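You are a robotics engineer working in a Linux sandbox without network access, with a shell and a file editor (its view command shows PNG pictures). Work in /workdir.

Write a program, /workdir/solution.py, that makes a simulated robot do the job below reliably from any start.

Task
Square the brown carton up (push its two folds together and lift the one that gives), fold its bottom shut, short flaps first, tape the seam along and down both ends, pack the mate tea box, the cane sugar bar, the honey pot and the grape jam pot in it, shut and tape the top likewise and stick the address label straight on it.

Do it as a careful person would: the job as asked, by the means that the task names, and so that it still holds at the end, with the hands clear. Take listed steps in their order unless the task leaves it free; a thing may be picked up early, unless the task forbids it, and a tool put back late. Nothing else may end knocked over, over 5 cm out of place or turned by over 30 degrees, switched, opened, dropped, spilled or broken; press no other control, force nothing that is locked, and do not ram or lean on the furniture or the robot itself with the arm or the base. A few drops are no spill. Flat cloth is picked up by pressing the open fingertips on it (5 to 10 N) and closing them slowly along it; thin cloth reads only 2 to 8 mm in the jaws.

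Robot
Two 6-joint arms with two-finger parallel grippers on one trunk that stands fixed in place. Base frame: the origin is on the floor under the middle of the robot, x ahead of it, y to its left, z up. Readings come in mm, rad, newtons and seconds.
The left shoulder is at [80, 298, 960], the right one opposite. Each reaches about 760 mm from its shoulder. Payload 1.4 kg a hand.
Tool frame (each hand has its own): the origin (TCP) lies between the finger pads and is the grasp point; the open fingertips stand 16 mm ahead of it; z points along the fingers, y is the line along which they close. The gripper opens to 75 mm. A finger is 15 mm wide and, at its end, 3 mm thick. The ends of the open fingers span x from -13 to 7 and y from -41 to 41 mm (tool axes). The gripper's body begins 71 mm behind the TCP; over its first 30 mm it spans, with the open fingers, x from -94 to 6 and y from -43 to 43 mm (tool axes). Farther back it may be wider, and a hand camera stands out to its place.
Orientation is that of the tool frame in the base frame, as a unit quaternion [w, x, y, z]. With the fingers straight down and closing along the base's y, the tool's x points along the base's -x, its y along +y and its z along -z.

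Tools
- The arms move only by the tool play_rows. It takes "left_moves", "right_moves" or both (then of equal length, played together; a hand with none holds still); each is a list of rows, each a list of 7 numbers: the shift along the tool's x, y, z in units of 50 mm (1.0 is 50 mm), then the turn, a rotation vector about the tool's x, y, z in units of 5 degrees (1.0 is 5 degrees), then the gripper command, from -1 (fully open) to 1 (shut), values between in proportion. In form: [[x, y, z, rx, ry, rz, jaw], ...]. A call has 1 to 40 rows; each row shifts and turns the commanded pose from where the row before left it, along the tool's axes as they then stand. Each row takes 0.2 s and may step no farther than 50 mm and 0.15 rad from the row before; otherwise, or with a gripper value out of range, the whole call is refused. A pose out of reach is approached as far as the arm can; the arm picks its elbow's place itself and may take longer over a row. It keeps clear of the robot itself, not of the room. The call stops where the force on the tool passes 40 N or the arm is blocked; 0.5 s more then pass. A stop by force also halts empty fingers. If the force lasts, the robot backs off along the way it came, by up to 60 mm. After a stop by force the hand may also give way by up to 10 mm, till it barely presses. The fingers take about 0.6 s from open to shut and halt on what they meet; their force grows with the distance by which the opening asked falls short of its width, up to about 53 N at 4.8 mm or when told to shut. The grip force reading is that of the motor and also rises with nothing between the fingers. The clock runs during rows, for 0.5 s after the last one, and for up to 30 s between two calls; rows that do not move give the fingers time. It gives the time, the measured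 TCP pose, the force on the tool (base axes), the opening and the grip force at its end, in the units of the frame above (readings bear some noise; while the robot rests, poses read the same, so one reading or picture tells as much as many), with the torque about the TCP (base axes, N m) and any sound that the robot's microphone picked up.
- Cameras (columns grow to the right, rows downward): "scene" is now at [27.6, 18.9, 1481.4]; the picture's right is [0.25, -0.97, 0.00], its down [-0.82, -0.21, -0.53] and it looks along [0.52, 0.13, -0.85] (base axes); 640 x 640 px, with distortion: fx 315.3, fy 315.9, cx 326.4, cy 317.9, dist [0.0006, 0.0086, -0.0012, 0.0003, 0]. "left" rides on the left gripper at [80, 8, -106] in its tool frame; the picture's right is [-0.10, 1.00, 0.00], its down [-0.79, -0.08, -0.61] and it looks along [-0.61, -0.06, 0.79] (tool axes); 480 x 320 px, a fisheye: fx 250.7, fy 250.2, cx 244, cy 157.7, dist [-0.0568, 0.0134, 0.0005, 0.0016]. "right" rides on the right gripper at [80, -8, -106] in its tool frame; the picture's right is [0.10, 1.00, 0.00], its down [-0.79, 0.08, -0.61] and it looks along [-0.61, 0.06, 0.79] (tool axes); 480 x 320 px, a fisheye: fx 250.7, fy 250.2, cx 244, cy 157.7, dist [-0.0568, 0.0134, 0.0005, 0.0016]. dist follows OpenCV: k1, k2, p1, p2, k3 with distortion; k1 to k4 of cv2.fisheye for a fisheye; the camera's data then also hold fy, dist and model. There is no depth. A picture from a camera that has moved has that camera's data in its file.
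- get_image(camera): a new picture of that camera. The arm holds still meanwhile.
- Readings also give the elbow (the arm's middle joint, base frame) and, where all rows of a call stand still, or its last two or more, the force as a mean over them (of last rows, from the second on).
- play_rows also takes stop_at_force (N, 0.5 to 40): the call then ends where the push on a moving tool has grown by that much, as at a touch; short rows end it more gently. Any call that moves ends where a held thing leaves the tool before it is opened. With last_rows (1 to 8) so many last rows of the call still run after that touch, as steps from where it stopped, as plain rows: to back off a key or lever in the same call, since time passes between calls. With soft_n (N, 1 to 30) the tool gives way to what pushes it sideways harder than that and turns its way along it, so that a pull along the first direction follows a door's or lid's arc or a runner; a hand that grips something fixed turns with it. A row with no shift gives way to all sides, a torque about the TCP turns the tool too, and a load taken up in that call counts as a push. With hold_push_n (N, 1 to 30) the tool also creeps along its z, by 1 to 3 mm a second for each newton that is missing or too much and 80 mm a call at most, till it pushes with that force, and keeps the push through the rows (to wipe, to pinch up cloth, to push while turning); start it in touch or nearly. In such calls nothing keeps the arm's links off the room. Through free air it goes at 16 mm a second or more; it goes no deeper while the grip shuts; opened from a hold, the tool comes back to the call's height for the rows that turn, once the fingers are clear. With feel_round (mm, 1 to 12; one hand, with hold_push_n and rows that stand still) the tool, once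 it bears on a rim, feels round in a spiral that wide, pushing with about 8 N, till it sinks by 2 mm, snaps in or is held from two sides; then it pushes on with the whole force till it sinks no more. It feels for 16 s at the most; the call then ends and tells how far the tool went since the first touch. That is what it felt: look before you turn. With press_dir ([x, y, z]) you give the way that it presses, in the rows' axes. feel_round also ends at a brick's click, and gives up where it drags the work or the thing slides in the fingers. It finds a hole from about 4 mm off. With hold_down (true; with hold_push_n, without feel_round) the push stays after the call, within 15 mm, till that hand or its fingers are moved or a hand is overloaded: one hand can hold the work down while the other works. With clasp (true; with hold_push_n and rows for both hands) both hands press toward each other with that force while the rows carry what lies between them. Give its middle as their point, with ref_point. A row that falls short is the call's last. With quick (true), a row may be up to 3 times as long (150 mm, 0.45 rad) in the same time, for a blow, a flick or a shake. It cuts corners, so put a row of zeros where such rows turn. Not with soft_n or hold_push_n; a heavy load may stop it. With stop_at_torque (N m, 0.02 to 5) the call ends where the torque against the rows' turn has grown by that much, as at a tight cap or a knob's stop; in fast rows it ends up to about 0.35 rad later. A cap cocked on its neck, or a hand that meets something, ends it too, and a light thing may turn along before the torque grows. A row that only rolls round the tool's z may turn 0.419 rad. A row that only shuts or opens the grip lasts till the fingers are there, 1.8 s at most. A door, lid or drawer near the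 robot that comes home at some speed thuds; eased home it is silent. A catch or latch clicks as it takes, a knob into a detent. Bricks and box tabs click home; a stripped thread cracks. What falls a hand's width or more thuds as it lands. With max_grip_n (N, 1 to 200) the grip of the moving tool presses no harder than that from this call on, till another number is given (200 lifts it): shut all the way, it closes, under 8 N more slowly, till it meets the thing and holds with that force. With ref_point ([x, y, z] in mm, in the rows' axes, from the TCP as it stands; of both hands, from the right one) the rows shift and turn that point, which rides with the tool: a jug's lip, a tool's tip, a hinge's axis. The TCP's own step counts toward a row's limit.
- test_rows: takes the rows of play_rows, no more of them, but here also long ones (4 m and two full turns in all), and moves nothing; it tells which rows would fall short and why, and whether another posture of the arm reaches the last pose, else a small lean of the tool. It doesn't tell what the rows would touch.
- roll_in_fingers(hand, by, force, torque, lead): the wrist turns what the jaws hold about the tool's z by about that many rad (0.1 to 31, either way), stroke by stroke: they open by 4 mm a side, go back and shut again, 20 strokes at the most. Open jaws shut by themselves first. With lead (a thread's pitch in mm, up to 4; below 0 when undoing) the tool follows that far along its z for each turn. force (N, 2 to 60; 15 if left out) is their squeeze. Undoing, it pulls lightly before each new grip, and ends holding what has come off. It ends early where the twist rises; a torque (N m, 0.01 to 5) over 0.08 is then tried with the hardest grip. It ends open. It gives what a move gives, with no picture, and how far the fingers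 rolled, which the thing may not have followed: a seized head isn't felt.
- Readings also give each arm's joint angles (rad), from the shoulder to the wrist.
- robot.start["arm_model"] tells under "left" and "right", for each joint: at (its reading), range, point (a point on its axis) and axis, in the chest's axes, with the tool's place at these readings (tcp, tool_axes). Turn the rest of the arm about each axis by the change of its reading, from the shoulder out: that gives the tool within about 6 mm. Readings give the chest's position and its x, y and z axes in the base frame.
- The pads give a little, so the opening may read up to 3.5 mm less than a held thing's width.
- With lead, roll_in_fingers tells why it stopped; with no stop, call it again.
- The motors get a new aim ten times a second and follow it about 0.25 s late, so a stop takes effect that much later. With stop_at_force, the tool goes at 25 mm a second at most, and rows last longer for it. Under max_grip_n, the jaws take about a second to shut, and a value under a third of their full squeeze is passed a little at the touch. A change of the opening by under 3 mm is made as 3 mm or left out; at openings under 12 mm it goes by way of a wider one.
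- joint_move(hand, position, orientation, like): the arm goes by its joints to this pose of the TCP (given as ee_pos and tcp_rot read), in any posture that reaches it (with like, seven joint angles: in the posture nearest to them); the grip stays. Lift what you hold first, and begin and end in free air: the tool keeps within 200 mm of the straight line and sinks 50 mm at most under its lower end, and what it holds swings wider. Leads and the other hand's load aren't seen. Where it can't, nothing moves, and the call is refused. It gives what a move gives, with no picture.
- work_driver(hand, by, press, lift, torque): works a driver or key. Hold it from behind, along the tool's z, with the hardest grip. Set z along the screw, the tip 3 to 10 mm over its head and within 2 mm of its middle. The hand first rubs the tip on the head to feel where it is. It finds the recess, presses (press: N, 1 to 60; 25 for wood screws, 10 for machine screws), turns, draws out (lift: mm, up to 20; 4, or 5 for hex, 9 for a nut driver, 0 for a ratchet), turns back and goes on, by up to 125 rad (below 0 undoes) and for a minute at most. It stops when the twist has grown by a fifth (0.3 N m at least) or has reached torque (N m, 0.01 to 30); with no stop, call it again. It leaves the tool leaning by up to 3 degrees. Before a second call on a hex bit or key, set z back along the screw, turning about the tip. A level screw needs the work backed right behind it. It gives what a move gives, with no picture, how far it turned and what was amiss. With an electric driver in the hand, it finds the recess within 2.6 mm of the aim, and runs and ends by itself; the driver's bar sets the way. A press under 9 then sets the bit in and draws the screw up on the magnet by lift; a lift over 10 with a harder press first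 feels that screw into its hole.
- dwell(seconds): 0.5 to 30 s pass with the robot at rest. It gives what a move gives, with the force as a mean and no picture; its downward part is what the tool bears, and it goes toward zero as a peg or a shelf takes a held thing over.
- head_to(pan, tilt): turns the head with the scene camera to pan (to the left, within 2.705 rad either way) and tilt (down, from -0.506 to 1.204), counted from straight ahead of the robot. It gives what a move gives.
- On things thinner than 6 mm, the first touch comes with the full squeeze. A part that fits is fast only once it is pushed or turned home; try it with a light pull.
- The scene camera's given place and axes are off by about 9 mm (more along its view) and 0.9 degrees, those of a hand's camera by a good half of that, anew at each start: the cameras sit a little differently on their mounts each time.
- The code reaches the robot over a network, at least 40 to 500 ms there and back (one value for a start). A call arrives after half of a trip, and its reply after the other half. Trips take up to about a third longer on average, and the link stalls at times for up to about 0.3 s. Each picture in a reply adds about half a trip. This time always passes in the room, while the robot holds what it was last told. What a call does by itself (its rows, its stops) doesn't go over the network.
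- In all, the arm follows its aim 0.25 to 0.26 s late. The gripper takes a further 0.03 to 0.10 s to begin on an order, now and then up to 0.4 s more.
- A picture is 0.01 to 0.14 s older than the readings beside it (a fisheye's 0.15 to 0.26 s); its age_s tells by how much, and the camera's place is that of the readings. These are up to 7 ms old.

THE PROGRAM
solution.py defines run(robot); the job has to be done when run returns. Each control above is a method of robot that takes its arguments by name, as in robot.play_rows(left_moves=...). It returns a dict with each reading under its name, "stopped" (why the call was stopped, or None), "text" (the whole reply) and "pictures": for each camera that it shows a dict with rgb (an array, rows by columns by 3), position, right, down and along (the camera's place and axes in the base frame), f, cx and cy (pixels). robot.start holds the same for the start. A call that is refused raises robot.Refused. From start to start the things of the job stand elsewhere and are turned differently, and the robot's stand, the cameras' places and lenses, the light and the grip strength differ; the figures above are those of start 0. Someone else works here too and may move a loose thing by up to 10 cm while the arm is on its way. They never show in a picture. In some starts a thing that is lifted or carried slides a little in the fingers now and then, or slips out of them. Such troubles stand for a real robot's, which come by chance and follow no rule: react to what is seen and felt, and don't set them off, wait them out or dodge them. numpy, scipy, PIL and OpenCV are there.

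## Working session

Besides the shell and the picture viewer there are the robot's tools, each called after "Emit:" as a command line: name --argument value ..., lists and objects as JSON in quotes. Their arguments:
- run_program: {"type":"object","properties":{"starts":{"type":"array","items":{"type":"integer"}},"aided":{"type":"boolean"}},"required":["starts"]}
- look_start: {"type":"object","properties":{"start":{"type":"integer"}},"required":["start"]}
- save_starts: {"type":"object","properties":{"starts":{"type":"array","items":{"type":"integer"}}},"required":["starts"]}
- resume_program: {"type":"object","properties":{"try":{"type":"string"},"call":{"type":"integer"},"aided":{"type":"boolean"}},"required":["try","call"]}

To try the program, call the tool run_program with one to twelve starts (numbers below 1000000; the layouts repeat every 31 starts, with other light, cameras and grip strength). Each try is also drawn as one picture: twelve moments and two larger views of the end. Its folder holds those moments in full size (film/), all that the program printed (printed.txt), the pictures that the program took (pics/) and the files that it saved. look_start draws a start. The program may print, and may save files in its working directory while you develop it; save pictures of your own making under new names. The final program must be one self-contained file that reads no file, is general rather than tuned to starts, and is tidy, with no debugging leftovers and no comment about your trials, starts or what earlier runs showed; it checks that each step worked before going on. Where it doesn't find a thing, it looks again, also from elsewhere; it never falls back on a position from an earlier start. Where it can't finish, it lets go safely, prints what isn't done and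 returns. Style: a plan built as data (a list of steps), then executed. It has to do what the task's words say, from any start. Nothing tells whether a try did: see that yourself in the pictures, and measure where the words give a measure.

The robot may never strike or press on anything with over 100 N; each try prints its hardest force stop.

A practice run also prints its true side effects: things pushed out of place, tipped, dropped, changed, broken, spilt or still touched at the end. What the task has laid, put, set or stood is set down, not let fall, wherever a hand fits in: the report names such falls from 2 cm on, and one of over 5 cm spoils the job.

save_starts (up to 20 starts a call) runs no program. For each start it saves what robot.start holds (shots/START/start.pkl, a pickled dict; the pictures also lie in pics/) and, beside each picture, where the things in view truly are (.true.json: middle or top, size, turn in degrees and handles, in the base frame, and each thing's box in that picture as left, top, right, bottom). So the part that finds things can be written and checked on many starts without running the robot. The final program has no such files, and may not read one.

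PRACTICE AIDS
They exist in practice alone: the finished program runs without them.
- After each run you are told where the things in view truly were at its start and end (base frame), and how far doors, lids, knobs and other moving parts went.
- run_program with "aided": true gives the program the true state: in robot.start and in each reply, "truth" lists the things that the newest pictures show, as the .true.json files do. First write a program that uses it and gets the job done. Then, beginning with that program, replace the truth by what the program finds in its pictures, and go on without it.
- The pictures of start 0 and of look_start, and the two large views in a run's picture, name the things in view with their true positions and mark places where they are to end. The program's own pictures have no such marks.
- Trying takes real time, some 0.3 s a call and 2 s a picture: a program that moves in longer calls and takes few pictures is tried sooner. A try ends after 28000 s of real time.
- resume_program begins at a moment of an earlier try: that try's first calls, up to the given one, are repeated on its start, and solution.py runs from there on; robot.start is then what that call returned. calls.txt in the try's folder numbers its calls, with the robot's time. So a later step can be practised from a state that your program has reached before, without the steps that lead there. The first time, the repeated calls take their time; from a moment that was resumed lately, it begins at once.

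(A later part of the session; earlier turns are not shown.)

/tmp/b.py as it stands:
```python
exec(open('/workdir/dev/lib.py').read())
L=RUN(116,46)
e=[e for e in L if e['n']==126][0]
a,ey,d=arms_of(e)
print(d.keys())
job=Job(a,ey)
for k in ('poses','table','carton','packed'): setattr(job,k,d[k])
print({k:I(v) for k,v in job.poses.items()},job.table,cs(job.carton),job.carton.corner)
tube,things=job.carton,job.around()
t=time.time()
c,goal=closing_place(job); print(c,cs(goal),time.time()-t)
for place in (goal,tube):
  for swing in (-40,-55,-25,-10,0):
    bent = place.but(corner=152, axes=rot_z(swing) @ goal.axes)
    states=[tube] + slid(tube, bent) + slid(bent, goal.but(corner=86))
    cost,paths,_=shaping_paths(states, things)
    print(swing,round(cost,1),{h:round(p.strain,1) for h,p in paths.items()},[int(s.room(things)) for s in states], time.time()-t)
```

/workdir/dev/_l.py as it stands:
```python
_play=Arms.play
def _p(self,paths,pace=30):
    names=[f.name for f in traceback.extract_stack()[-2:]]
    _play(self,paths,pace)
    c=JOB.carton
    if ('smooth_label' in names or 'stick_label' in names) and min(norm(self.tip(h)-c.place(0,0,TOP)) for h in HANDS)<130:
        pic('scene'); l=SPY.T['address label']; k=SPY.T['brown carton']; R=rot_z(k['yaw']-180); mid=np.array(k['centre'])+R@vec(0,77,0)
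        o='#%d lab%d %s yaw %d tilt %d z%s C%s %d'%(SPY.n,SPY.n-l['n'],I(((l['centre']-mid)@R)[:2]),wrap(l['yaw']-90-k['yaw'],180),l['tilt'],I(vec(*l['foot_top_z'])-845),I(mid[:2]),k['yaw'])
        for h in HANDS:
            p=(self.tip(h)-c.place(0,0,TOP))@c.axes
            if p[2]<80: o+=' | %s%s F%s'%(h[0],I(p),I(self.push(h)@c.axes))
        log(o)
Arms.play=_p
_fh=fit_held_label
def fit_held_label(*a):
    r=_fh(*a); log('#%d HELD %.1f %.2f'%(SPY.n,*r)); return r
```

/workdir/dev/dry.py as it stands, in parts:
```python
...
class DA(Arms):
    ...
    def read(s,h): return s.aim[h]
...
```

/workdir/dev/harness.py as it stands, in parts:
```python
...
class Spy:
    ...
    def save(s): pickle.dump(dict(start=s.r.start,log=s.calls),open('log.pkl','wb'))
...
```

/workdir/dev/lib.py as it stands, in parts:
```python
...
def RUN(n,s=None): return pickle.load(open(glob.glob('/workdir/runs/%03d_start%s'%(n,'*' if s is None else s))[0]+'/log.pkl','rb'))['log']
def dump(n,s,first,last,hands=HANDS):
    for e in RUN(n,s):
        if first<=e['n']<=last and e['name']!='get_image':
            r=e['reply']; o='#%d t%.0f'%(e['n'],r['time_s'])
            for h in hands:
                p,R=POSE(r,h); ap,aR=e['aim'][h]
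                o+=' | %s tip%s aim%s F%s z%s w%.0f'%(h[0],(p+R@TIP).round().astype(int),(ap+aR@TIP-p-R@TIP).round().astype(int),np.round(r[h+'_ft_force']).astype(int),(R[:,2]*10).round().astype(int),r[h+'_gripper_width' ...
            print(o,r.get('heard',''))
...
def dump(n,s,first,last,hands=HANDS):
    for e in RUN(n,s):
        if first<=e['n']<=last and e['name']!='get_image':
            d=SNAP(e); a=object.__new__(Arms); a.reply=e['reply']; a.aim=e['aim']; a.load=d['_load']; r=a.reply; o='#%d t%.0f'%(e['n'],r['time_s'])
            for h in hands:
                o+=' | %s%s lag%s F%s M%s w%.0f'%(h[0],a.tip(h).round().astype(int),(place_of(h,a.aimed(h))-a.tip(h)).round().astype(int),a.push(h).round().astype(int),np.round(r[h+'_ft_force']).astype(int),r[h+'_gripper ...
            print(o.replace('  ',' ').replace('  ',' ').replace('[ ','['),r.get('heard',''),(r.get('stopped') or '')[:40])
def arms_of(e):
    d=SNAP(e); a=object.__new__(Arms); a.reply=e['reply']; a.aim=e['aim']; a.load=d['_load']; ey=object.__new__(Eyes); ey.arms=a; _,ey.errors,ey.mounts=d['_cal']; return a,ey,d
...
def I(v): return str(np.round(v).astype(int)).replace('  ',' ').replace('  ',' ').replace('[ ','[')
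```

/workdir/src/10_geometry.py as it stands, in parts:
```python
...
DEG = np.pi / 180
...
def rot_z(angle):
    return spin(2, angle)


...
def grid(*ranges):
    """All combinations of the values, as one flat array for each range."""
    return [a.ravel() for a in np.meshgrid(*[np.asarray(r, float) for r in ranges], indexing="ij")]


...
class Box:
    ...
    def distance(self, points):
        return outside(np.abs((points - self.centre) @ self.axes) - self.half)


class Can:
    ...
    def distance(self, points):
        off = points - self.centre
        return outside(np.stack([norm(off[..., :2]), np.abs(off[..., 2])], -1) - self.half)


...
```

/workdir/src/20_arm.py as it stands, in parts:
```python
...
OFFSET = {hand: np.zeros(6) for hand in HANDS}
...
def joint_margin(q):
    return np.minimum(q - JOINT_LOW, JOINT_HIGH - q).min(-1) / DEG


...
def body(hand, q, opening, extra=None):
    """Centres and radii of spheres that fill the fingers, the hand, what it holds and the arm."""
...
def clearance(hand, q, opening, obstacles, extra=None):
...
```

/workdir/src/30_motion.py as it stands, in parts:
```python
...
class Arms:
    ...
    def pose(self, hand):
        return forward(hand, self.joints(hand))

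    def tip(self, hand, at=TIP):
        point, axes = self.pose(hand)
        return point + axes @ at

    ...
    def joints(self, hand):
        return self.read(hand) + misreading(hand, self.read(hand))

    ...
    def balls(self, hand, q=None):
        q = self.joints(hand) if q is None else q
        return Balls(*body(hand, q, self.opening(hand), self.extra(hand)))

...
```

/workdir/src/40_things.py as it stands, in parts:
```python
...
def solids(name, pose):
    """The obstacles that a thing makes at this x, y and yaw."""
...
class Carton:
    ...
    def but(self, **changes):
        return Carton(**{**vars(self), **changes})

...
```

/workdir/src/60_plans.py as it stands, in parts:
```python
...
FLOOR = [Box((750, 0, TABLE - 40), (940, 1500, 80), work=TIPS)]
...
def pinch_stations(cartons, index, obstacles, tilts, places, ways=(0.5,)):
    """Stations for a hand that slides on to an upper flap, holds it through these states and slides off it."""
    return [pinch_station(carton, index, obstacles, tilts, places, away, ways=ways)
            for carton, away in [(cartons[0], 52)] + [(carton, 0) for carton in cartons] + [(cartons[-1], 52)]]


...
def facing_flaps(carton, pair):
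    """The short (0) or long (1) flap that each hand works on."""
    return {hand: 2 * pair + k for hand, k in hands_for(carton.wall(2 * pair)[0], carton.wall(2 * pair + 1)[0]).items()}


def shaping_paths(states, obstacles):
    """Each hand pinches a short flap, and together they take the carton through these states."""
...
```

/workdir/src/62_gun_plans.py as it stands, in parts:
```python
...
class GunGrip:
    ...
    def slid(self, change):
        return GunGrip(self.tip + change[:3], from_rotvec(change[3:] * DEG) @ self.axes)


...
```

```bash
cd /workdir; cat >> /tmp/b.py <<'EOF'
print('----')
bent = goal.but(corner=152, axes=rot_z(-40) @ goal.axes)
states=[tube] + slid(tube, bent) + slid(bent, goal.but(corner=86))
flaps = facing_flaps(states[-1], 0); print(flaps, tube.upper)
st=pinch_stations(states, flaps['right'], FLOOR + things, range(-60, 61, 15), (-48, -24, 0, 24, 48))
cost,paths,_=shaping_paths(states, things)
p=paths['right']; print(p.picks[0], [x[p.picks[0]] for x in grid(range(-60, 61, 15),(0,180),(-48, -24, 0, 24, 48),(0.5,))])
for i,(q,s) in enumerate(zip(p.q,st)):
    g=[clearance('right',q,36,[o]) for o in s[2]]
    print(i,I(q/DEG),round(joint_margin(q-OFFSET['right'])),round(min(g)),int(np.argmin(g)),len(g),round(float(clearance('right',q,36,[]))),round(float(clearance('right',q,36,[paths['left'].balls(i)]))))
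EOF
sed -i 's/^for place in (goal,tube):/for place in ():/' /tmp/b.py; OMP_NUM_THREADS=1 python3 /tmp/b.py | tail -16; grep -h "stand_bottom_up done" -B1 runs/11[2-6]_start*/out.txt | grep LOOK | sed 's/.*corner \([0-9]*\) U\(\[[^]]*\]\).*/\1 \2/' | sort -n | head -20
```

```text
0.8955780368866194 C[445 -15 868] yaw -64 2.5844886302948
----
{'left': 1, 'right': 0} [np.float64(4.835610186521446), np.float64(-1.1547307371976994), np.float64(-5.207519512506785), np.float64(7.749102719043784)]
26 [np.float64(-30.0), np.float64(180.0), np.float64(-24.0), np.float64(0.5)]
0 [28 35 48 77 -24 39] 13 28 16 24 158 89
1 [26 33 63 64 -23 38] 26 14 16 24 157 92
2 [26 26 74 55 -18 25] 35 14 16 24 153 85
3 [26 21 83 49 -13 13] 41 14 16 24 150 70
4 [27 16 89 45 -6 1] 45 14 16 24 147 57
5 [27 13 93 44 0 -10] 46 14 16 24 145 52
6 [27 10 96 44 6 -20] 46 -5 19 24 143 32
7 [23 15 90 46 9 -16] 44 14 16 24 147 59
8 [23 19 85 47 6 -11] 43 14 16 24 149 65
9 [23 23 79 48 3 -5] 42 14 16 24 152 81
10 [23 28 72 50 -1 1] 40 14 16 24 154 86
11 [23 26 63 61 -1 1] 29 28 16 24 153 85
48 [ 5 -1 -5  7]
52 [ 2  0 -1  6]
54 [ 0 -1 -3  6]
55 [ 0 -1 -3  6]
57 [ 0 -1  1  4]
58 [ 0  0 -1  5]
58 [ 0 -1 -3  8]
58 [ 4 -1 -5  7]
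58 [-1  0  0  6]
58 [-1 -1  0  4]
59 [ 0  0 -1  6]
59 [ 2 -1 -3  7]
59 [ 3  1 -2  3]
59 [-1 -1 -4  5]
60 [-1  1  1  3]
60 [-1 -1 -4  6]
60 [-2 -1 -1  4]
61 [-1  0 -2  5]
61 [-1  0 -3  6]
61 [-1  0 -4  7]
```

```bash
cd /workdir; cat src/66_label_plans.py src/78_label_steps.py; grep -n " lab0\|label\|STOP" runs/116_start36/out.txt | tail -32 | cut -c1-200
```

```text
# ---------------------------------------------------------------- ways of handling the label
# Its stops tell how far the fingertips are behind and above their grip on the label, and their tilt.

FEEDER_TOP, LABEL_ASIDE = TABLE + 75, 28
PEELING = ((54, 11, 78), (22, 2, 78), (0, 0, 78), (0, 9, 78), (4, 26, 78), (19, 46, 78), (40, 71, 78))
STICKING = ((0, 100, 72), (-6, 65, 72), (-6, 45, 72), (-4, 25, 70), (0, 10, 68), (3, 4, 66), (12, 5, 66), (25, 6, 66),
            (45, 15, 66), (53, 60, 66))
WIPING = [(0, x, x) for x in (42, 20, -2, -24, -46)] + [(y, 44, -48) for y in (0, -23, 23)]
DROOPING_LABEL = np.array([(x, 0, z, 30) for x in (-15, 15) for z in (50, 90)], float)


def label_paths(pose, carton, obstacles):
    """One hand peels the label off by its free end and lays it on the carton, far end first; the other pins it there."""
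    swing, roll, less = grid(range(-75, 76, 15), (90, 270), (0, 8, 16, 24))
    grip = np.column_stack([np.full(len(swing), -43), -swing * 0.3, np.zeros(len(swing))])
    dislike, near = (swing / 30) ** 2 + less / 10, obstacles + carton.boxes(work=range(4, 8), by=FINGERS)

    def stations(middle, yaw, stops, less):
        return [(middle + grip @ rot_z(yaw).T - heading(yaw) * back + Z * high,
                 pointing(yaw + swing, tilt - less, 0, roll), near, dislike) for back, high, tilt in stops]

    both = (stations(vec(*pose[:2], FEEDER_TOP - 1), pose[2], PEELING, less)
            + stations(carton.place(0, LABEL_ASIDE, TOP), bearing(carton.axes[:, 0]), STICKING, 0))
    _, lay = easiest(Path(hand, both, 14, stride=360, roomy=10, rigid=True) for hand in HANDS)
    head, tilt, roll = grid(range(0, 360, 45), (0, 15, 30), range(0, 360, 90))
    axes, near = pointing(head, tilt, 0, roll), obstacles + carton.boxes(work=range(4, 8)) + [lay.balls(len(PEELING) + 5)]
    pin = Path(OTHER[lay.hand], [(carton.place(35, LABEL_ASIDE, TOP + high), axes, near, tilt / 30)
                                 for high in (60, 16, 0)], 0, roomy=20, rigid=True)
    return effort([lay, pin]), lay, pin


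def wiping_paths(pose, carton, obstacles):
    """The shut fingertips of one hand press the label on, dab by dab and then in strokes; the other holds the carton down."""
    tilt, roll = grid((10, 25, 40), (90, 270))
    axes, near = pointing(pose[2], tilt, 0, roll), obstacles + carton.boxes(work=range(4, 8))
    stations = [(vec(*pose[:2], carton.centre[2] + TOP + high) + rot_z(pose[2]) @ vec(x, y, 0), axes, near, abs(tilt - 25) / 30)
                for y, first, last in WIPING for x, high in ((first, 16), (first, 0), (last, 0), (last, 16))]
    head, tilt, roll, x, y = grid(range(0, 360, 45), (10, 25, 40), range(0, 360, 90), (-90, -45, 0, 45, 90), (-55, 55))
    spots, axes, options = carton.place(x, y, TOP + 2), pointing(head, tilt, 0, roll), []
    for hand in HANDS:
        wipe = Path(hand, stations, 0, roomy=10, rigid=True)
        clear = near + [wipe.balls(step) for step in (-7, -6, -3, -2)]
        hold = Path(OTHER[hand], [(spots + Z * high, axes, clear, tilt / 60) for high in (45, 0)], 0, roomy=25, rigid=True)
        options.append((effort([wipe, hold]), wipe, hold))
    return cheapest(options, 0)
# ---------------------------------------------------------------- steps with the label


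def find_label_on_carton(job):
    """Notes the label's pose, and gives its place on the carton's top."""
    job.park()
    view = job.eyes.look()
    carton = job.carton = fit_carton(view, job.carton)[2].shut()
    pose, shown = STUCK_LABEL.find(view, carton.centre[:2] - 90, carton.centre[:2] + 90)
    if shown < 0.3:
        raise Trouble("the label is not on the carton")
    yaw = bearing(carton.axes[:, 0])
    job.label_on = vec(*pose[:2], yaw + wrap(pose[2] - yaw, 180))
    return (pose[:2] - carton.centre[:2]) @ carton.axes[:2, :2]


def straightened(job, hand, postures):
    """The label may turn in the fingers as it comes off; these postures are turned back by what is seen of that."""
    carton, tip = job.carton, job.arms.tip(hand)
    middle = tip + carton.axes[:, 1] * (LABEL_ASIDE - (tip - carton.centre) @ carton.axes[:, 1])
    turn, shown = fit_held_label(job.eyes.look(), middle, bearing(carton.axes[:, 0]))
    back = rot_z(-turn * (shown > 0.35 and abs(turn) > 3))
    return [nearest(hand, place_of(hand, q), back @ forward(hand, q)[1]) for q in postures]


def stick_label(job):
    """Peels the label off its feeder and lays it on the carton's top."""
    arms = job.arms
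    if job.label_on is not None:
        return
    pose = job.locate("label")
    obstacles = FLOOR + job.around("label") + solids("label", pose)[:1]
    lay, pin = sound(label_paths(pose, job.carton.shut(), obstacles), "stick the label on")
    hand, helper, (peeling, sticking) = lay.hand, pin.hand, np.split(lay.q, [len(PEELING)])
    arms.begin({hand: peeling[0]}, job.everything(), 24)
    for q in peeling[1:3]:
        arms.play({hand: q}, 10)
        arms.settle({hand: q})
    arms.grip(0, hand)
    arms.play({hand: peeling[3:]}, 8)
    arms.travel(hand, sticking[0], job.everything(), pace=25, trailing=DROOPING_LABEL)
    arms.play({hand: sticking[1]}, 8)
    arms.settle({hand: sticking[1]})
    sticking = straightened(job, hand, sticking)
    for q in sticking[1:6]:
        arms.play({hand: q}, 8)
        arms.settle({hand: q})
    arms.play({hand: loaded(hand, sticking[5], -Z * 1.5)}, 6)
    arms.travel(helper, pin.q[0], job.everything(), 0)
    arms.play({helper: pin.q[1]}, 12)
    arms.settle({helper: pin.q[1]}, 3)
    arms.play({helper: [pin.q[2], loaded(helper, pin.q[2], -Z * 8)]}, 6)
    arms.grip(10, hand)
    arms.play({hand: sticking[6:]}, 6)
    arms.relax(helper)
    arms.shift({helper: Z * 60})
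    find_label_on_carton(job)


def smooth_label(job):
    arms, before = job.arms, find_label_on_carton(job)
    wipe, hold = sound(wiping_paths(job.label_on, job.carton.shut(), FLOOR + job.around()), "smooth the label down")
    hand, helper = wipe.hand, hold.hand
    arms.begin({hand: wipe.q[0], helper: hold.q[0]}, job.everything(), 0)
    arms.play({helper: [hold.q[1], loaded(helper, hold.q[1], -Z * 12)]}, 8)
    for above, first, last, off in wipe.q.reshape(-1, 4, 6):
        arms.play({hand: [above, first, loaded(hand, first, -Z * 7)]}, 8)
        arms.play({hand: [loaded(hand, q, -Z * 4.5) for q in (first, last)] + [off]}, 8)
    arms.relax(helper)
    arms.shift({hand: Z * 40, helper: Z * 50})
    if norm(find_label_on_carton(job) - before) > 6:
        raise Trouble("the label slid under the fingers")


def check_label(job):
    if abs(wrap(job.label_on[2] - bearing(job.carton.axes[:, 0]), 180)) > 10:
        raise Trouble("the label is not straight")
167:#554 TROUBLE stick the label on: stopped in row 2 (left hand): the force on the tool passed its limit at 40 N (the readings are from after the stop); the commanded pose is now the measured one [('
170:#561 find label scene [695 102   4] 0.93 [1 0 1]
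173:#562 find label scene [695 102   4] 0.93 [1 0 1]
174:#572 lab0 [-4 31] yaw 1 tilt 33 z[19 75] C[454 -14] 146 | l[-36  29  66] F[0 0 0]
176:#576 lab0 [-4 30] yaw 0 tilt 32 z[20 75] C[454 -14] 146 | l[-37  29  66] F[1 0 0]
177:#578 lab0 [-3 29] yaw 0 tilt 33 z[0 55] C[454 -14] 146 | l[-36  28  46] F[0 0 0]
178:#580 lab0 [-1 30] yaw 0 tilt 19 z[0 35] C[454 -14] 146 | l[-39  29  25] F[0 0 0]
179:#582 lab0 [-2 30] yaw 0 tilt 9 z[0 22] C[454 -14] 146 | l[-42  28  11] F[0 0 0]
180:#584 lab0 [-3 29] yaw 0 tilt 2 z[0 18] C[454 -14] 146 | l[-43  28   8] F[-2  0  0]
181:#589 lab0 [-3 29] yaw 0 tilt 0 z[0 15] C[453 -13] 146 | l[-45  27   4] F[-2  0 -1]
182:#593 lab0 [-3 29] yaw 0 tilt 0 z[0 15] C[453 -13] 146 | l[-45  28   4] F[-1  0 -1] | r[35 28 19] F[0  1 -1]
183:#596 lab0 [-3 29] yaw 0 tilt 0 z[0 15] C[453 -13] 146 | l[-45  28   4] F[-1  0 -1] | r[34 23 -5] F[0  0 -7]
184:#599 lab0 [-4 30] yaw 0 tilt 0 z[0 2] C[453 -13] 146 | l[-95  28  59] F[-2  0  0] | r[32 24 -5] F[0  0 -7]
186:== #604 stick_label done t=1270 cpu 2
188:#609 lab0 [-4 30] yaw 0 tilt 0 z[0 2] C[453 -13] 146 | l[37 31 17] F[0  0 -1] | r[91 -60  -6] F[ 0   0 -10]
189:#611 lab0 [-4 30] yaw 0 tilt 0 z[0 2] C[453 -13] 146 | l[35 32 -5] F[0  0 -6] | r[91 -60  -6] F[ 0   0 -10]
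190:#613 lab0 [-4 30] yaw 0 tilt 0 z[0 2] C[453 -13] 146 | l[38 32 10] F[-1  0  1] | r[91 -60  -6] F[ 0   0 -10]
191:#615 lab0 [-4 30] yaw 0 tilt 0 z[0 2] C[453 -13] 146 | l[13 32 -4] F[0  0 -6] | r[91 -60  -6] F[ 0   0 -10]
192:#617 lab0 [-4 30] yaw 0 tilt 0 z[0 2] C[453 -13] 146 | l[16 32 11] F[-1  0  1] | r[91 -60  -6] F[ 0   0 -10]
193:#619 lab0 [-4 30] yaw 0 tilt 0 z[0 2] C[453 -13] 146 | l[-8 32 -3] F[0  0 -6] | r[91 -60  -6] F[ 0   0 -10]
194:#621 lab0 [-4 30] yaw 0 tilt 0 z[0 2] C[453 -13] 146 | l[-5 32 11] F[-1  0  2] | r[91 -60  -6] F[ 0   0 -10]
195:#623 lab0 [-4 30] yaw 0 tilt 0 z[0 1] C[453 -13] 146 | l[-28  32  -3] F[0  0 -6] | r[91 -60  -6] F[ 0   0 -10]
196:#625 lab0 [-4 30] yaw 0 tilt 0 z[0 1] C[453 -13] 146 | l[-27  34  12] F[-1  0  2] | r[91 -60  -6] F[ 0   0 -10]
197:#627 lab0 [-4 30] yaw 0 tilt 0 z[0 1] C[453 -13] 146 | l[-51  32  -2] F[0  0 -7] | r[91 -60  -6] F[ 0   0 -10]
198:#629 lab0 [-4 30] yaw 0 tilt 0 z[0 1] C[453 -13] 146 | l[-49  33  14] F[0 0 1] | r[91 -60  -6] F[ 0   0 -10]
199:#631 lab0 [-4 30] yaw 0 tilt 0 z[0 1] C[453 -13] 146 | l[38 30 -4] F[0  0 -6] | r[91 -60  -6] F[ 0   0 -10]
200:#633 lab0 [-4 30] yaw 0 tilt 0 z[0 1] C[453 -13] 146 | l[-52  33  11] F[-1  0  2] | r[91 -60  -6] F[ 0   0 -10]
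201:#635 lab0 [-4 30] yaw 0 tilt 0 z[0 1] C[453 -13] 146 | l[37  8 -4] F[1  0 -7] | r[91 -60  -6] F[ 0   0 -10]
202:#637 lab0 [-4 30] yaw 0 tilt 0 z[0 1] C[453 -13] 146 | l[-51  11  12] F[-1  0  2] | r[91 -60  -6] F[ 0   0 -10]
203:#639 lab0 [-4 30] yaw 0 tilt 0 z[0 1] C[453 -13] 146 | l[37 53 -4] F[1  0 -7] | r[91 -60  -6] F[ 0   0 -10]
204:#641 lab0 [-3 30] yaw -1 tilt 0 z[0 0] C[452 -12] 147 | l[-52  56  12] F[0 0 1] | r[90 -60  -6] F[ 0   0 -10]
206:== #646 smooth_label done t=1363 cpu 3
```

```bash
cd /workdir; cat > /tmp/a.py <<'EOF'
exec(open('/workdir/dev/lib.py').read())
dump(116,36,550,570,['left'])
for e in RUN(116,36):
    if e['n'] in (553,554):
        a,ey,d=arms_of(e)
        q=a.joints('left'); print(e['n'],I(q/DEG), a.pose('left')[1][:,2], a.tip('left'), d['poses']['label'])
        c,r=body('left',q,24)
        for k,p in d['poses'].items():
          for s in solids(k,p):
            g=s.distance(c)-r; i=g.argmin()
            if g.min()<40: print('  ',k,g.min().round(),i,len(g),I(c[i]),r[i])
        print({k:I(v) for k,v in d['poses'].items()})
EOF
OMP_NUM_THREADS=1 python3 /tmp/a.py; sed -n 160,172p runs/116_start36/out.txt | cut -c1-330; grep " lab0" runs/116_start54/out.txt | cut -c1-120
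```

```text
#550 t1190 | l[625 93 821] lag[0 2 -5] F[3 -1 -2] M[-2 1 2] w24  
#551 t1191 | l[625 94 815] lag[0 2 -3] F[2 0 -1] M[-2 1 0] w24  
#552 t1192 | l[646 97 819] lag[0 1 -6] F[3 -1 -2] M[-3 2 1] w24  
#553 t1193 | l[646 97 814] lag[1 2 -4] F[4 -1 -2] M[0 0 2] w24  
#554 t1194 | l[650 93 830] lag[-3 6 -20] F[8 -1 -5] M[-2 2 2] w0  stopped in row 2 (left hand): the force 
#555 t1195 | l[650 93 830] lag[0 0 0] F[0 0 0] M[0 1 -1] w0  
#556 t1197 | l[650 93 830] lag[0 0 0] F[0 0 0] M[0 -1 1] w0  
#557 t1199 | l[607 88 878] lag[-1 -1 8] F[-5 1 4] M[1 0 -1] w0  
#558 t1200 | l[607 89 878] lag[0 -1 0] F[-1 0 0] M[0 0 0] w0  
#559 t1204 | l[261 440 1028] lag[-1 0 2] F[0 0 1] M[3 0 2] w0  
#563 t1212 | l[599 94 829] lag[-1 1 -4] F[2 0 -1] M[1 0 0] w24  
#564 t1213 | l[630 97 819] lag[0 1 -3] F[3 -1 -2] M[-2 2 1] w24  
#565 t1214 | l[630 97 815] lag[1 2 -2] F[2 -1 -2] M[-1 0 2] w24  
#566 t1215 | l[652 99 817] lag[0 0 -3] F[3 -1 -2] M[-2 1 1] w24  
#567 t1216 | l[652 98 814] lag[1 1 -3] F[3 -1 -2] M[-1 0 0] w24  
#568 t1218 | l[655 98 819] lag[-2 1 -8] F[3 -1 -2] M[-1 1 -1] w0  
#569 t1221 | l[614 97 882] lag[-1 0 3] F[-4 1 2] M[2 0 -1] w0  
#570 t1224 | l[433 35 944] lag[-2 -2 2] F[0 0 0] M[1 0 0] w0  
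553 [-24 51 100 -30 28 -107] [ 0.9  0.1 -0.5] [646.   97.  813.7] [689.1 103.9   8.2]
   label 12.0 1 52 [648 104 828] 3.5
   label 6.0 2 52 [637 90 803] 3.5
{'label': '[689 104 8]', 'gun': '[529 -497 0]', 'leaflet': '[766 -292 8]'}
554 [-24 50 100 -31 28 -107] [ 0.9  0.1 -0.4] [649.9  92.5 829.8] [689.1 103.9   8.2]
   label 14.0 0 52 [639 97 819] 3.5
   label 0.0 0 52 [639 97 819] 3.5
{'label': '[689 104 8]', 'gun': '[529 -497 0]', 'leaflet': '[766 -292 8]'}
== #531 put_gun_aside done t=1156 cpu 0
#533 find gun scene [520 -497   38] 0.38 [-2 11 -2]
#534 find gun scene [519 -497   38] 0.38 [-2 11 -2]
#547 find gun scene [529 -497    0] 0.45 [0  7 -1]
== #547 put_gun_back done t=1183 cpu 1
#548 find label scene [689 104   8] 0.91 [0  0 -1]
#554 STOP stopped in row 2 (left hand): the force on the tool passed its limit at 40 N (the readings are from after the stop); the commanded pose is now the measured one
#554 TROUBLE stick the label on: stopped in row 2 (left hand): the force on the tool passed its limit at 40 N (the readings are from after the stop); the commanded pose is now the measured one [('succeeds', 2745), ('stick_label', 2496), ('grip', 522), ('send', 502)]
== #559 free_hands done t=1203 cpu 0
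#560 LOOK 106/0.94 C[451 -15 793] yaw -33 up [ 0  0 57] corner 90 U[92 92 85 83] L[90 90 90 90] ERR [-2 -1  0] 0 -1 [ 2  2 -5 -8] 
#561 find label scene [695 102   4] 0.93 [1 0 1]
#561 find gun scene [529 -497    0] 0.45 [0  7 -1]
== #561 take_stock_again done t=1203 cpu 2
#576 lab0 [-2 28] yaw -1 tilt 33 z[18 79] C[455 -15] 147 | l[-37  34  67] F[2 -1  0]
#580 lab0 [-2 27] yaw -1 tilt 32 z[16 77] C[455 -15] 147 | l[-37  35  65] F[2 -1 -1]
#583 lab0 [0 26] yaw -1 tilt 31 z[0 58] C[455 -15] 147 | l[-37  34  46] F[1 0 0]
#587 lab0 [0 23] yaw -2 tilt 21 z[0 41] C[455 -15] 147 | l[-40  33  28] F[2 -1 -1]
#591 lab0 [-1 24] yaw -1 tilt 10 z[0 24] C[455 -15] 147 | l[-43  35  12] F[1 -1 -1]
#597 lab0 [-3 23] yaw -2 tilt 6 z[0 19] C[455 -15] 147 | l[-45  32   5] F[0  0 -1]
#603 lab0 [-3 23] yaw -2 tilt 6 z[0 20] C[455 -15] 147 | l[-45  33   6] F[1  0 -2]
#606 lab0 [-3 23] yaw -2 tilt 6 z[0 20] C[455 -15] 147 | l[-46  33   6] F[1  0 -2] | r[37 29 18] F[0  0 -1]
#608 lab0 [-3 23] yaw -2 tilt 6 z[0 20] C[455 -15] 147 | l[-46  33   6] F[1  0 -2] | r[37 27 -3] F[0  0 -8]
#611 lab0 [-5 23] yaw -2 tilt 6 z[0 6] C[455 -15] 147 | l[-96  34  59] F[-1  0  0] | r[37 27 -3] F[0  0 -8]
#621 lab0 [-5 22] yaw -2 tilt 6 z[0 6] C[455 -15] 147 | l[38 23 17] F[1 0 0] | r[94 -56  -7] F[ 0   0 -10]
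#623 lab0 [-5 23] yaw -2 tilt 6 z[0 6] C[455 -15] 147 | l[33 24 -3] F[0  0 -7] | r[94 -56  -7] F[ 0   0 -10]
#625 lab0 [-5 22] yaw -2 tilt 6 z[0 6] C[455 -15] 147 | l[38 24 10] F[-1  0  2] | r[94 -56  -7] F[ 0   0 -10]
#627 lab0 [-5 23] yaw -2 tilt 6 z[0 6] C[455 -15] 147 | l[13 25 -2] F[0  0 -7] | r[94 -56  -7] F[ 0   0 -10]
#629 lab0 [-5 23] yaw -2 tilt 6 z[0 6] C[455 -15] 147 | l[14 27  9] F[-1  0  2] | r[94 -56  -7] F[ 0   0 -10]
#631 lab0 [-5 23] yaw -2 tilt 6 z[0 6] C[455 -15] 147 | l[-9 27 -1] F[0  0 -7] | r[94 -56  -7] F[ 0   0 -10]
#633 lab0 [-5 23] yaw -2 tilt 6 z[0 6] C[455 -15] 147 | l[-8 27 10] F[-1  0  1] | r[94 -56  -7] F[ 0   0 -10]
#635 lab0 [-5 23] yaw -2 tilt 6 z[0 6] C[455 -15] 147 | l[-30  28  -1] F[0  0 -7] | r[94 -56  -7] F[ 0   0 -10]
#637 lab0 [-5 23] yaw -2 tilt 6 z[0 6] C[455 -15] 147 | l[-29  28  12] F[-1  0  1] | r[94 -56  -7] F[ 0   0 -10]
#639 lab0 [-5 23] yaw -2 tilt 6 z[0 6] C[455 -15] 147 | l[-54  30  -1] F[1  0 -7] | r[94 -56  -7] F[ 0   0 -10]
#641 lab0 [-5 23] yaw -2 tilt 6 z[0 6] C[455 -15] 147 | l[-52  28  13] F[0 0 1] | r[94 -56  -7] F[ 0   0 -10]
#643 lab0 [-5 23] yaw -2 tilt 6 z[0 6] C[455 -15] 147 | l[36 24 -4] F[0  0 -7] | r[94 -56  -7] F[ 0   0 -10]
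#645 lab0 [-5 23] yaw -2 tilt 6 z[0 6] C[455 -15] 147 | l[-52  29  11] F[-1  0  2] | r[94 -56  -7] F[ 0   0 -10]
#647 lab0 [-5 23] yaw -2 tilt 6 z[0 6] C[455 -15] 147 | l[34  0 -5] F[0  0 -6] | r[94 -56  -7] F[ 0   0 -10]
#649 lab0 [-5 23] yaw -2 tilt 6 z[0 6] C[455 -15] 147 | l[-54   7  11] F[-1 -1  1] | r[93 -56  -7] F[ 0   0 -10]
#651 lab0 [-5 23] yaw -2 tilt 6 z[0 6] C[455 -15] 147 | l[37 46 -4] F[1  0 -7] | r[94 -56  -7] F[ 0   0 -10]
#653 lab0 [-3 23] yaw -2 tilt 6 z[0 6] C[443 -15] 152 | l[-52  51  12] F[-1  0  1] | r[90 -55  -6] F[ 0   0 -10]
```

```bash
cd /workdir; grep -n "lab0\|' lab" dev/*.py | head -5; grep -n -B3 -A12 "lab%d\|lab{" dev/_l.py | head -50; cat > /tmp/a.py <<'EOF'
exec(open('/workdir/dev/lib.py').read())
for s,ns in ((54,(587,591,597,611,653)),(36,(580,582,584,599,641))):
  for e in RUN(116,s):
    if e['n'] in ns:
        T=e['reply'].get('truth') or e.get('truth')
        if T:
            for t in T:
                if 'label' in t['name'] and 'feeder' not in t['name']: print(s,e['n'],{k:(np.round(v,1).tolist() if not isinstance(v,(str,dict)) else v) for k,v in t.items() if k not in('box',)})
        else: print(s,e['n'],e.keys())
EOF
OMP_NUM_THREADS=1 python3 /tmp/a.py; ls runs/116_start54 runs/116_start54/film
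```

```text
5-    c=JOB.carton
6-    if ('smooth_label' in names or 'stick_label' in names) and min(norm(self.tip(h)-c.place(0,0,TOP)) for h in HANDS)<130:
7-        pic('scene'); l=SPY.T['address label']; k=SPY.T['brown carton']; R=rot_z(k['yaw']-180); mid=np.array(k['centre'])+R@vec(0,77,0)
8:        o='#%d lab%d %s yaw %d tilt %d z%s C%s %d'%(SPY.n,SPY.n-l['n'],I(((l['centre']-mid)@R)[:2]),wrap(l['yaw']-90-k['yaw'],180),l['tilt'],I(vec(*l['foot_top_z'])-845),I(mid[:2]),k['yaw'])
9-        for h in HANDS:
10-            p=(self.tip(h)-c.place(0,0,TOP))@c.axes
11-            if p[2]<80: o+=' | %s%s F%s'%(h[0],I(p),I(self.push(h)@c.axes))
12-        log(o)
13-Arms.play=_p
14-_fh=fit_held_label
15-def fit_held_label(*a):
16-    r=_fh(*a); log('#%d HELD %.1f %.2f'%(SPY.n,*r)); return r
54 587 {'name': 'address label', 'centre': [468.0, 4.0, 865.0], 'size': [76.0, 114.0, 0.0], 'yaw': -125.0, 'tilt': 21, 'foot_top_z': [845.0, 886.0]}
54 591 {'name': 'address label', 'centre': [467.0, 5.0, 857.0], 'size': [76.0, 114.0, 0.0], 'yaw': -124.0, 'tilt': 10, 'foot_top_z': [845.0, 869.0]}
54 597 {'name': 'address label', 'centre': [465.0, 5.0, 854.0], 'size': [76.0, 114.0, 0.0], 'yaw': -125.0, 'tilt': 6, 'foot_top_z': [845.0, 864.0]}
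54 611 {'name': 'address label', 'centre': [463.0, 7.0, 848.0], 'size': [76.0, 114.0, 0.0], 'yaw': -125.0, 'tilt': 6, 'foot_top_z': [845.0, 851.0]}
54 653 {'name': 'address label', 'centre': [451.0, 7.0, 848.0], 'size': [76.0, 114.0, 0.0], 'yaw': -120.0, 'tilt': 6, 'foot_top_z': [845.0, 851.0]}
36 580 {'name': 'address label', 'centre': [470.0, 11.0, 862.0], 'size': [76.0, 114.0, 0.0], 'yaw': -124.0, 'tilt': 19, 'foot_top_z': [845.0, 880.0]}
36 582 {'name': 'address label', 'centre': [469.0, 12.0, 856.0], 'size': [76.0, 114.0, 0.0], 'yaw': -124.0, 'tilt': 9, 'foot_top_z': [845.0, 867.0]}
36 584 {'name': 'address label', 'centre': [468.0, 12.0, 854.0], 'size': [76.0, 114.0, 0.0], 'yaw': -124.0, 'tilt': 2, 'foot_top_z': [845.0, 863.0]}
36 599 {'name': 'address label', 'centre': [466.0, 14.0, 846.0], 'size': [76.0, 114.0, 0.0], 'yaw': -124.0, 'tilt': 0, 'foot_top_z': [845.0, 847.0]}
36 641 {'name': 'address label', 'centre': [466.0, 14.0, 845.0], 'size': [76.0, 114.0, 0.0], 'yaw': -124.0, 'tilt': 0, 'foot_top_z': [845.0, 845.0]}
runs/116_start54:
calls.txt
film
film.png
log.pkl
out.txt
pics
printed.txt
solution.py

runs/116_start54/film:
00_0s.png
01_224s.png
02_605s.png
03_1052s.png
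04_1241s.png
05_1314s.png
06_1341s.png
07_1377s.png
08_1390s.png
09_1410s.png
10_1436s.png
11_1461s.png
```

```bash
cd /workdir; ls runs/116_start54/pics | tail -5; python3 - <<'EOF'
from PIL import Image
import glob
fs=sorted(glob.glob('/workdir/runs/116_start54/pics/*scene.png'))
ims=[Image.open(fs[-1]).crop((230,190,470,430)).resize((720,720),Image.LANCZOS)]
im=Image.open('/workdir/runs/116_start54/film/11_1461s.png'); print(im.size)
f=Image.open('/workdir/runs/116_start54/film.png'); print(f.size)
w,h=f.size
ims.append(f.crop((0,h-int(w*0.375),w,h)).resize((1400,525)))
o=Image.new('RGB',(1400,1245)); o.paste(ims[0],(0,0)); o.paste(ims[1],(0,720)); o.paste(im.resize((680,510)),(720,0)); o.save('/workdir/v/a.png')
EOF
```

```text
698_scene.png
700_scene.json
700_scene.png
705_scene.json
705_scene.png
(640, 400)
(1280, 1000)
```

View /workdir/v/a.png

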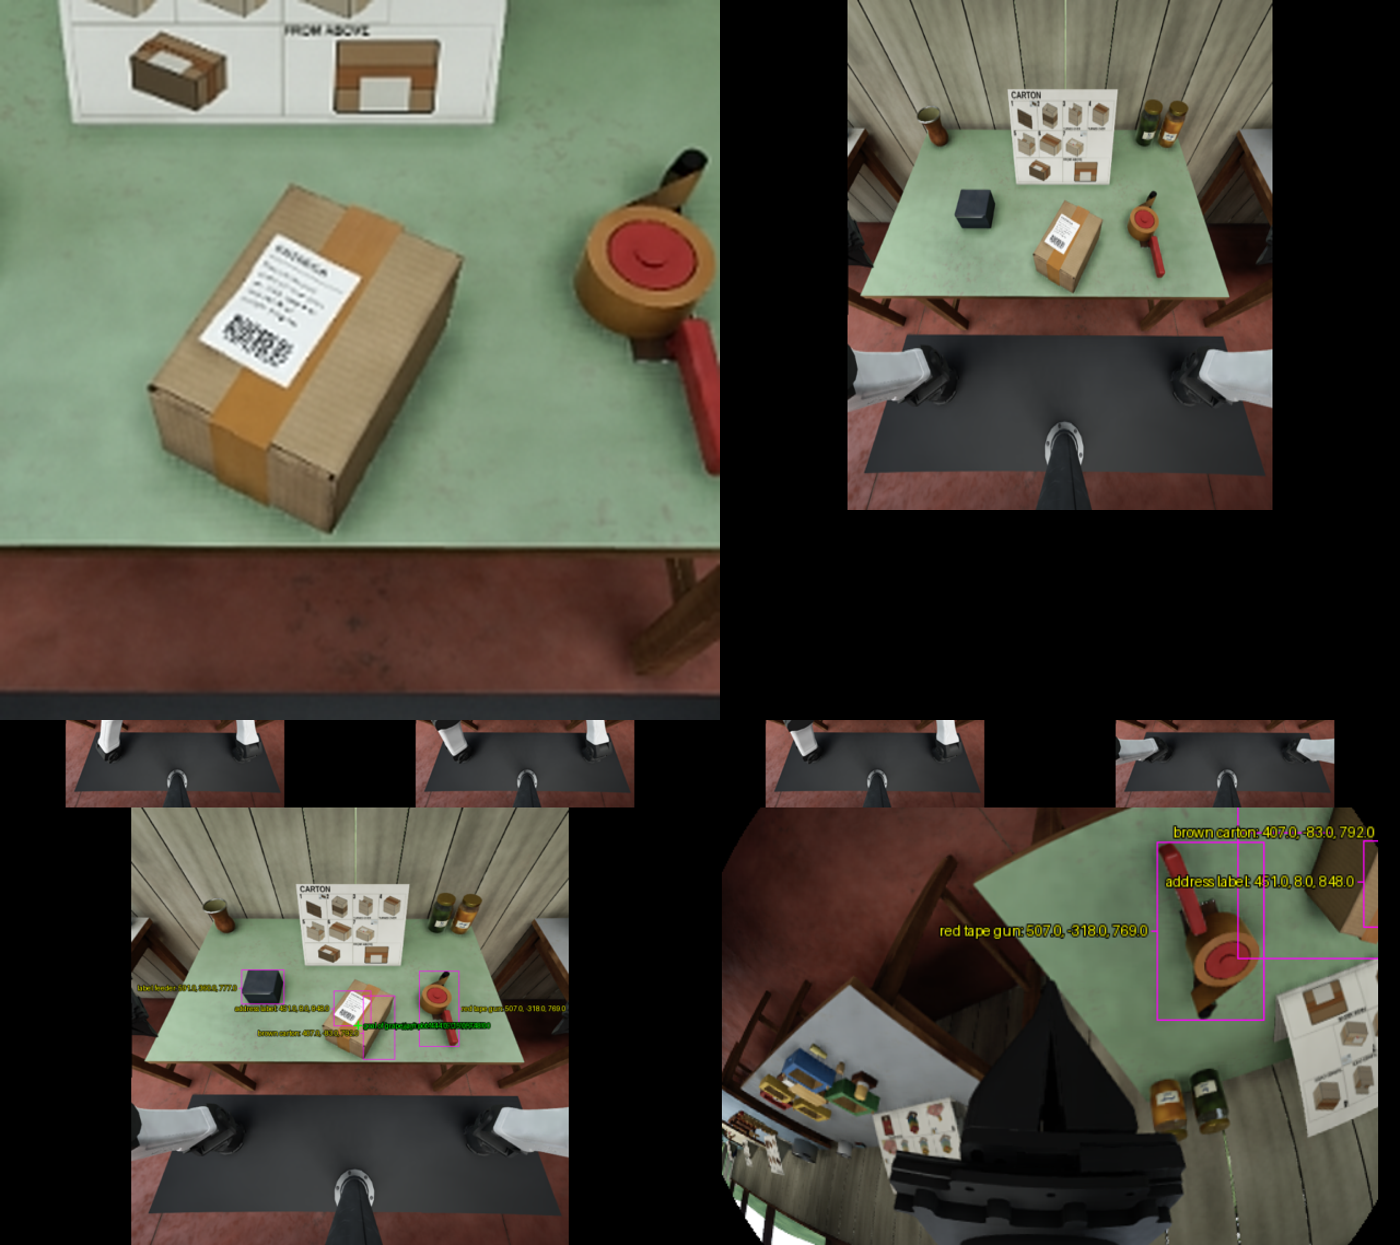

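```bash
cd /workdir; for d in runs/11[2-6]_*; do n=$(grep -c " lab0" $d/out.txt); [ $n -gt 0 ] && echo "$(basename $d): $(grep " lab0" $d/out.txt | sed 's/.*tilt \([0-9]*\) z\[\([0-9 -]*\)\].*/\1:\2/; s/:.* /:/' | head -13 | tr '\n' ' ') .. $(grep " lab0" $d/out.txt | tail -1 | cut -c10-42)"; done; grep " lab0\|TROUBLE" runs/116_start29/out.txt | cut -c1-110 | sed -n '3,14p;26,36p'
```

```text
112_start0: 33:77 33:59 21:37 14:26 8:21 0:15 0:15 0:15 0:2 0:2 0:2 0:2 0:2  ..  [1 24] yaw 0 tilt 0 z[0 0] C[447
112_start12: 33:77 33:58 21:38 13:25 6:21 0:15 0:15 0:15 0:1 0:1 0:1 0:1 0:1  ..  [-5 26] yaw 0 tilt 0 z[0 0] C[44
112_start17: 33:74 32:54 19:35 10:22 4:18 0:15 0:15 0:15 0:2 0:2 0:2 0:2 0:2  ..  [-7 31] yaw 1 tilt 0 z[0 0] C[45
112_start2: 33:78 32:59 19:38 10:24 5:19 5:19 4:18 3:18 0:1 0:1 0:1 0:1 0:1  ..  [-1 19] yaw -9 tilt 0 z[0 1] C[4
112_start20: 32:77 32:58 21:37 13:25 4:19 2:16 1:15 0:15 0:1 0:1 0:1 0:1 0:1  ..  [-5 26] yaw 1 tilt 0 z[0 0] C[45
112_start26: 32:80 33:59 22:40 13:27 4:20 2:16 0:16 0:16 0:3 0:1 0:1 0:1 0:1  ..  [-4 22] yaw 1 tilt 0 z[0 0] C[44
112_start27: 33:77 32:57 22:39 12:25 7:21 0:16 0:16 0:16 0:0 0:0 0:0 0:0 0:0  ..  [-8 26] yaw 0 tilt 0 z[0 1] C[45
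112_start30: 32:74 31:53 18:33 9:21 1:16 0:15 0:15 0:15 0:0 0:0 0:0 0:0 0:0  ..  [-2 24] yaw 0 tilt 0 z[0 0] C[44
112_start4: 32:80 32:61 22:42 12:27 7:21 7:20 6:20 6:20 6:5 6:6 6:5 6:6 6:5  ..  [-22  24] yaw 4 tilt 0 z[0 0] C[
112_start9: 32:77 33:59 22:40 12:25 5:20 0:16 0:16 0:16 0:0 0:0 0:0 0:0 0:0  ..  [-3 24] yaw -1 tilt 0 z[0 1] C[5
116_start12: 33:76 32:75 32:56 20:36 11:23 1:17 0:15 0:15 0:15 0:0 0:1 0:1 0:1  ..  [-4 28] yaw 0 tilt 0 z[0 0] C[45
116_start17: 33:75 34:70 33:56 21:37 11:23 3:18 0:15 0:15 0:15 0:3 0:2 0:1 0:2  ..  [-5 29] yaw 0 tilt 0 z[0 0] C[44
116_start28: 33:77 32:75 33:55 21:37 12:24 4:19 3:15 0:15 0:15 0:0 0:0 0:0 0:0  ..  [-7 26] yaw 0 tilt 0 z[0 0] C[50
116_start29: 32:77 32:77 32:59 19:38 12:27 6:20 6:20 6:20 6:20 6:6 6:6 6:6 6:6  ..  [-12  23] yaw -1 tilt 0 z[0 1] C
116_start35: 33:78 33:78 32:59 23:40 13:26 6:20 1:15 0:15 0:15 0:3 0:2 0:2 0:2  ..  [-5 24] yaw 0 tilt 0 z[0 1] C[44
116_start36: 33:75 32:75 33:55 19:35 9:22 2:18 0:15 0:15 0:15 0:2 0:2 0:2 0:2  ..  [-3 30] yaw -1 tilt 0 z[0 0] C[4
116_start38: 33:74 33:74 33:56 19:34 11:23 3:18 2:15 2:15 0:15 0:0 0:0 0:0 0:0  ..  [-3 27] yaw 0 tilt 0 z[0 0] C[44
116_start42: 33:76 33:75 32:59 22:40 11:23 7:19 0:15 0:15 0:15 0:0 0:0 0:0 0:0  ..  [-6 27] yaw 1 tilt 0 z[0 0] C[44
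116_start50: 33:76 33:76 32:56 18:36 10:23 2:18 1:16 0:16 0:16 0:3 0:2 0:2 0:2  ..  [-5 23] yaw 1 tilt 0 z[0 0] C[44
116_start54: 33:79 32:77 31:58 21:41 10:24 6:19 6:20 6:20 6:20 6:6 6:6 6:6 6:6  ..  [-3 23] yaw -2 tilt 6 z[0 6] C[4
#587 lab0 [0 28] yaw -2 tilt 32 z[17 77] C[449 -45] 145 | l[-36  36  66] F[3 -1 -1]
#591 lab0 [-1 25] yaw -2 tilt 32 z[16 77] C[449 -45] 145 | l[-36  34  65] F[1 0 0]
#594 lab0 [1 26] yaw -2 tilt 32 z[0 59] C[449 -45] 145 | l[-35  35  47] F[1 0 0]
#597 lab0 [3 24] yaw -2 tilt 19 z[0 38] C[449 -45] 145 | l[-39  34  25] F[2 -1 -1]
#600 lab0 [1 24] yaw -2 tilt 12 z[0 27] C[449 -45] 145 | l[-41  34  14] F[2 -1 -1]
#606 lab0 [-2 21] yaw -2 tilt 6 z[0 20] C[450 -45] 144 | l[-45  33   6] F[2  0 -1]
#612 lab0 [-4 22] yaw -2 tilt 6 z[0 20] C[450 -45] 144 | l[-46  33   6] F[2 -1 -2]
#615 lab0 [-2 22] yaw -3 tilt 6 z[0 20] C[449 -44] 145 | l[-45  33   6] F[2 -1 -3] | r[34 28 21] F[0  0 -1]
#618 lab0 [-3 23] yaw -3 tilt 6 z[0 20] C[449 -45] 145 | l[-45  33   6] F[2 -1 -3] | r[33 25 -2] F[0  0 -8]
#621 lab0 [-4 23] yaw -3 tilt 6 z[0 6] C[449 -45] 145 | l[-93  35  59] F[-1  0  0] | r[33 25 -2] F[0  0 -8]
#631 lab0 [-4 23] yaw -3 tilt 6 z[0 6] C[449 -45] 145 | l[39 24 17] F[0 0 0] | r[86 -59  -5] F[ 0  -1 -10]
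#633 lab0 [-4 23] yaw -3 tilt 6 z[0 6] C[449 -45] 145 | l[36 24 -4] F[0  0 -6] | r[86 -60  -5] F[ 0  -1 -11]
#657 lab0 [-4 23] yaw -3 tilt 6 z[0 6] C[449 -45] 145 | l[36  1 -6] F[0  0 -6] | r[86 -59  -5] F[ 0  -1 -11]
#659 lab0 [-4 23] yaw -3 tilt 6 z[0 6] C[449 -45] 145 | l[-52   8  12] F[-2  0  3] | r[86 -59  -5] F[ 0  -1 -1
#661 lab0 [-5 24] yaw -3 tilt 6 z[0 6] C[449 -45] 145 | l[37 45 -5] F[0  0 -6] | r[86 -59  -5] F[ 0  -1 -11]
#663 lab0 [-12  23] yaw -1 tilt 0 z[0 0] C[439 -42] 149 | l[-51  52  12] F[-1  0  2] | r[82 -57  -5] F[ 0  -1 
#668 TROUBLE stick the label on: the label slid under the fingers [('succeeds', 2745), ('smooth_label', 2529)]
#673 lab0 [-12  23] yaw -1 tilt 0 z[0 0] C[439 -42] 149 | l[27 25 17] F[0 0 0] | r[88 -58  -4] F[ 0   0 -10]
#675 lab0 [-12  23] yaw -1 tilt 0 z[0 0] C[439 -42] 149 | l[24 24 -5] F[0  0 -6] | r[89 -58  -4] F[ 0   0 -10]
#677 lab0 [-12  23] yaw -1 tilt 0 z[0 1] C[439 -42] 149 | l[27 25 11] F[-1  0  2] | r[89 -58  -4] F[ 0   0 -10
#679 lab0 [-12  23] yaw -1 tilt 0 z[0 1] C[439 -42] 149 | l[3 25 -5] F[0  0 -5] | r[89 -58  -4] F[ 0   0 -10]
#681 lab0 [-12  23] yaw -1 tilt 0 z[0 1] C[439 -42] 149 | l[6 26 11] F[-1  0  2] | r[89 -58  -4] F[ 0   0 -10]
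#683 lab0 [-12  23] yaw -1 tilt 0 z[0 1] C[439 -42] 149 | l[-19  25  -5] F[-1  0 -5] | r[89 -58  -4] F[ 0   0 
```

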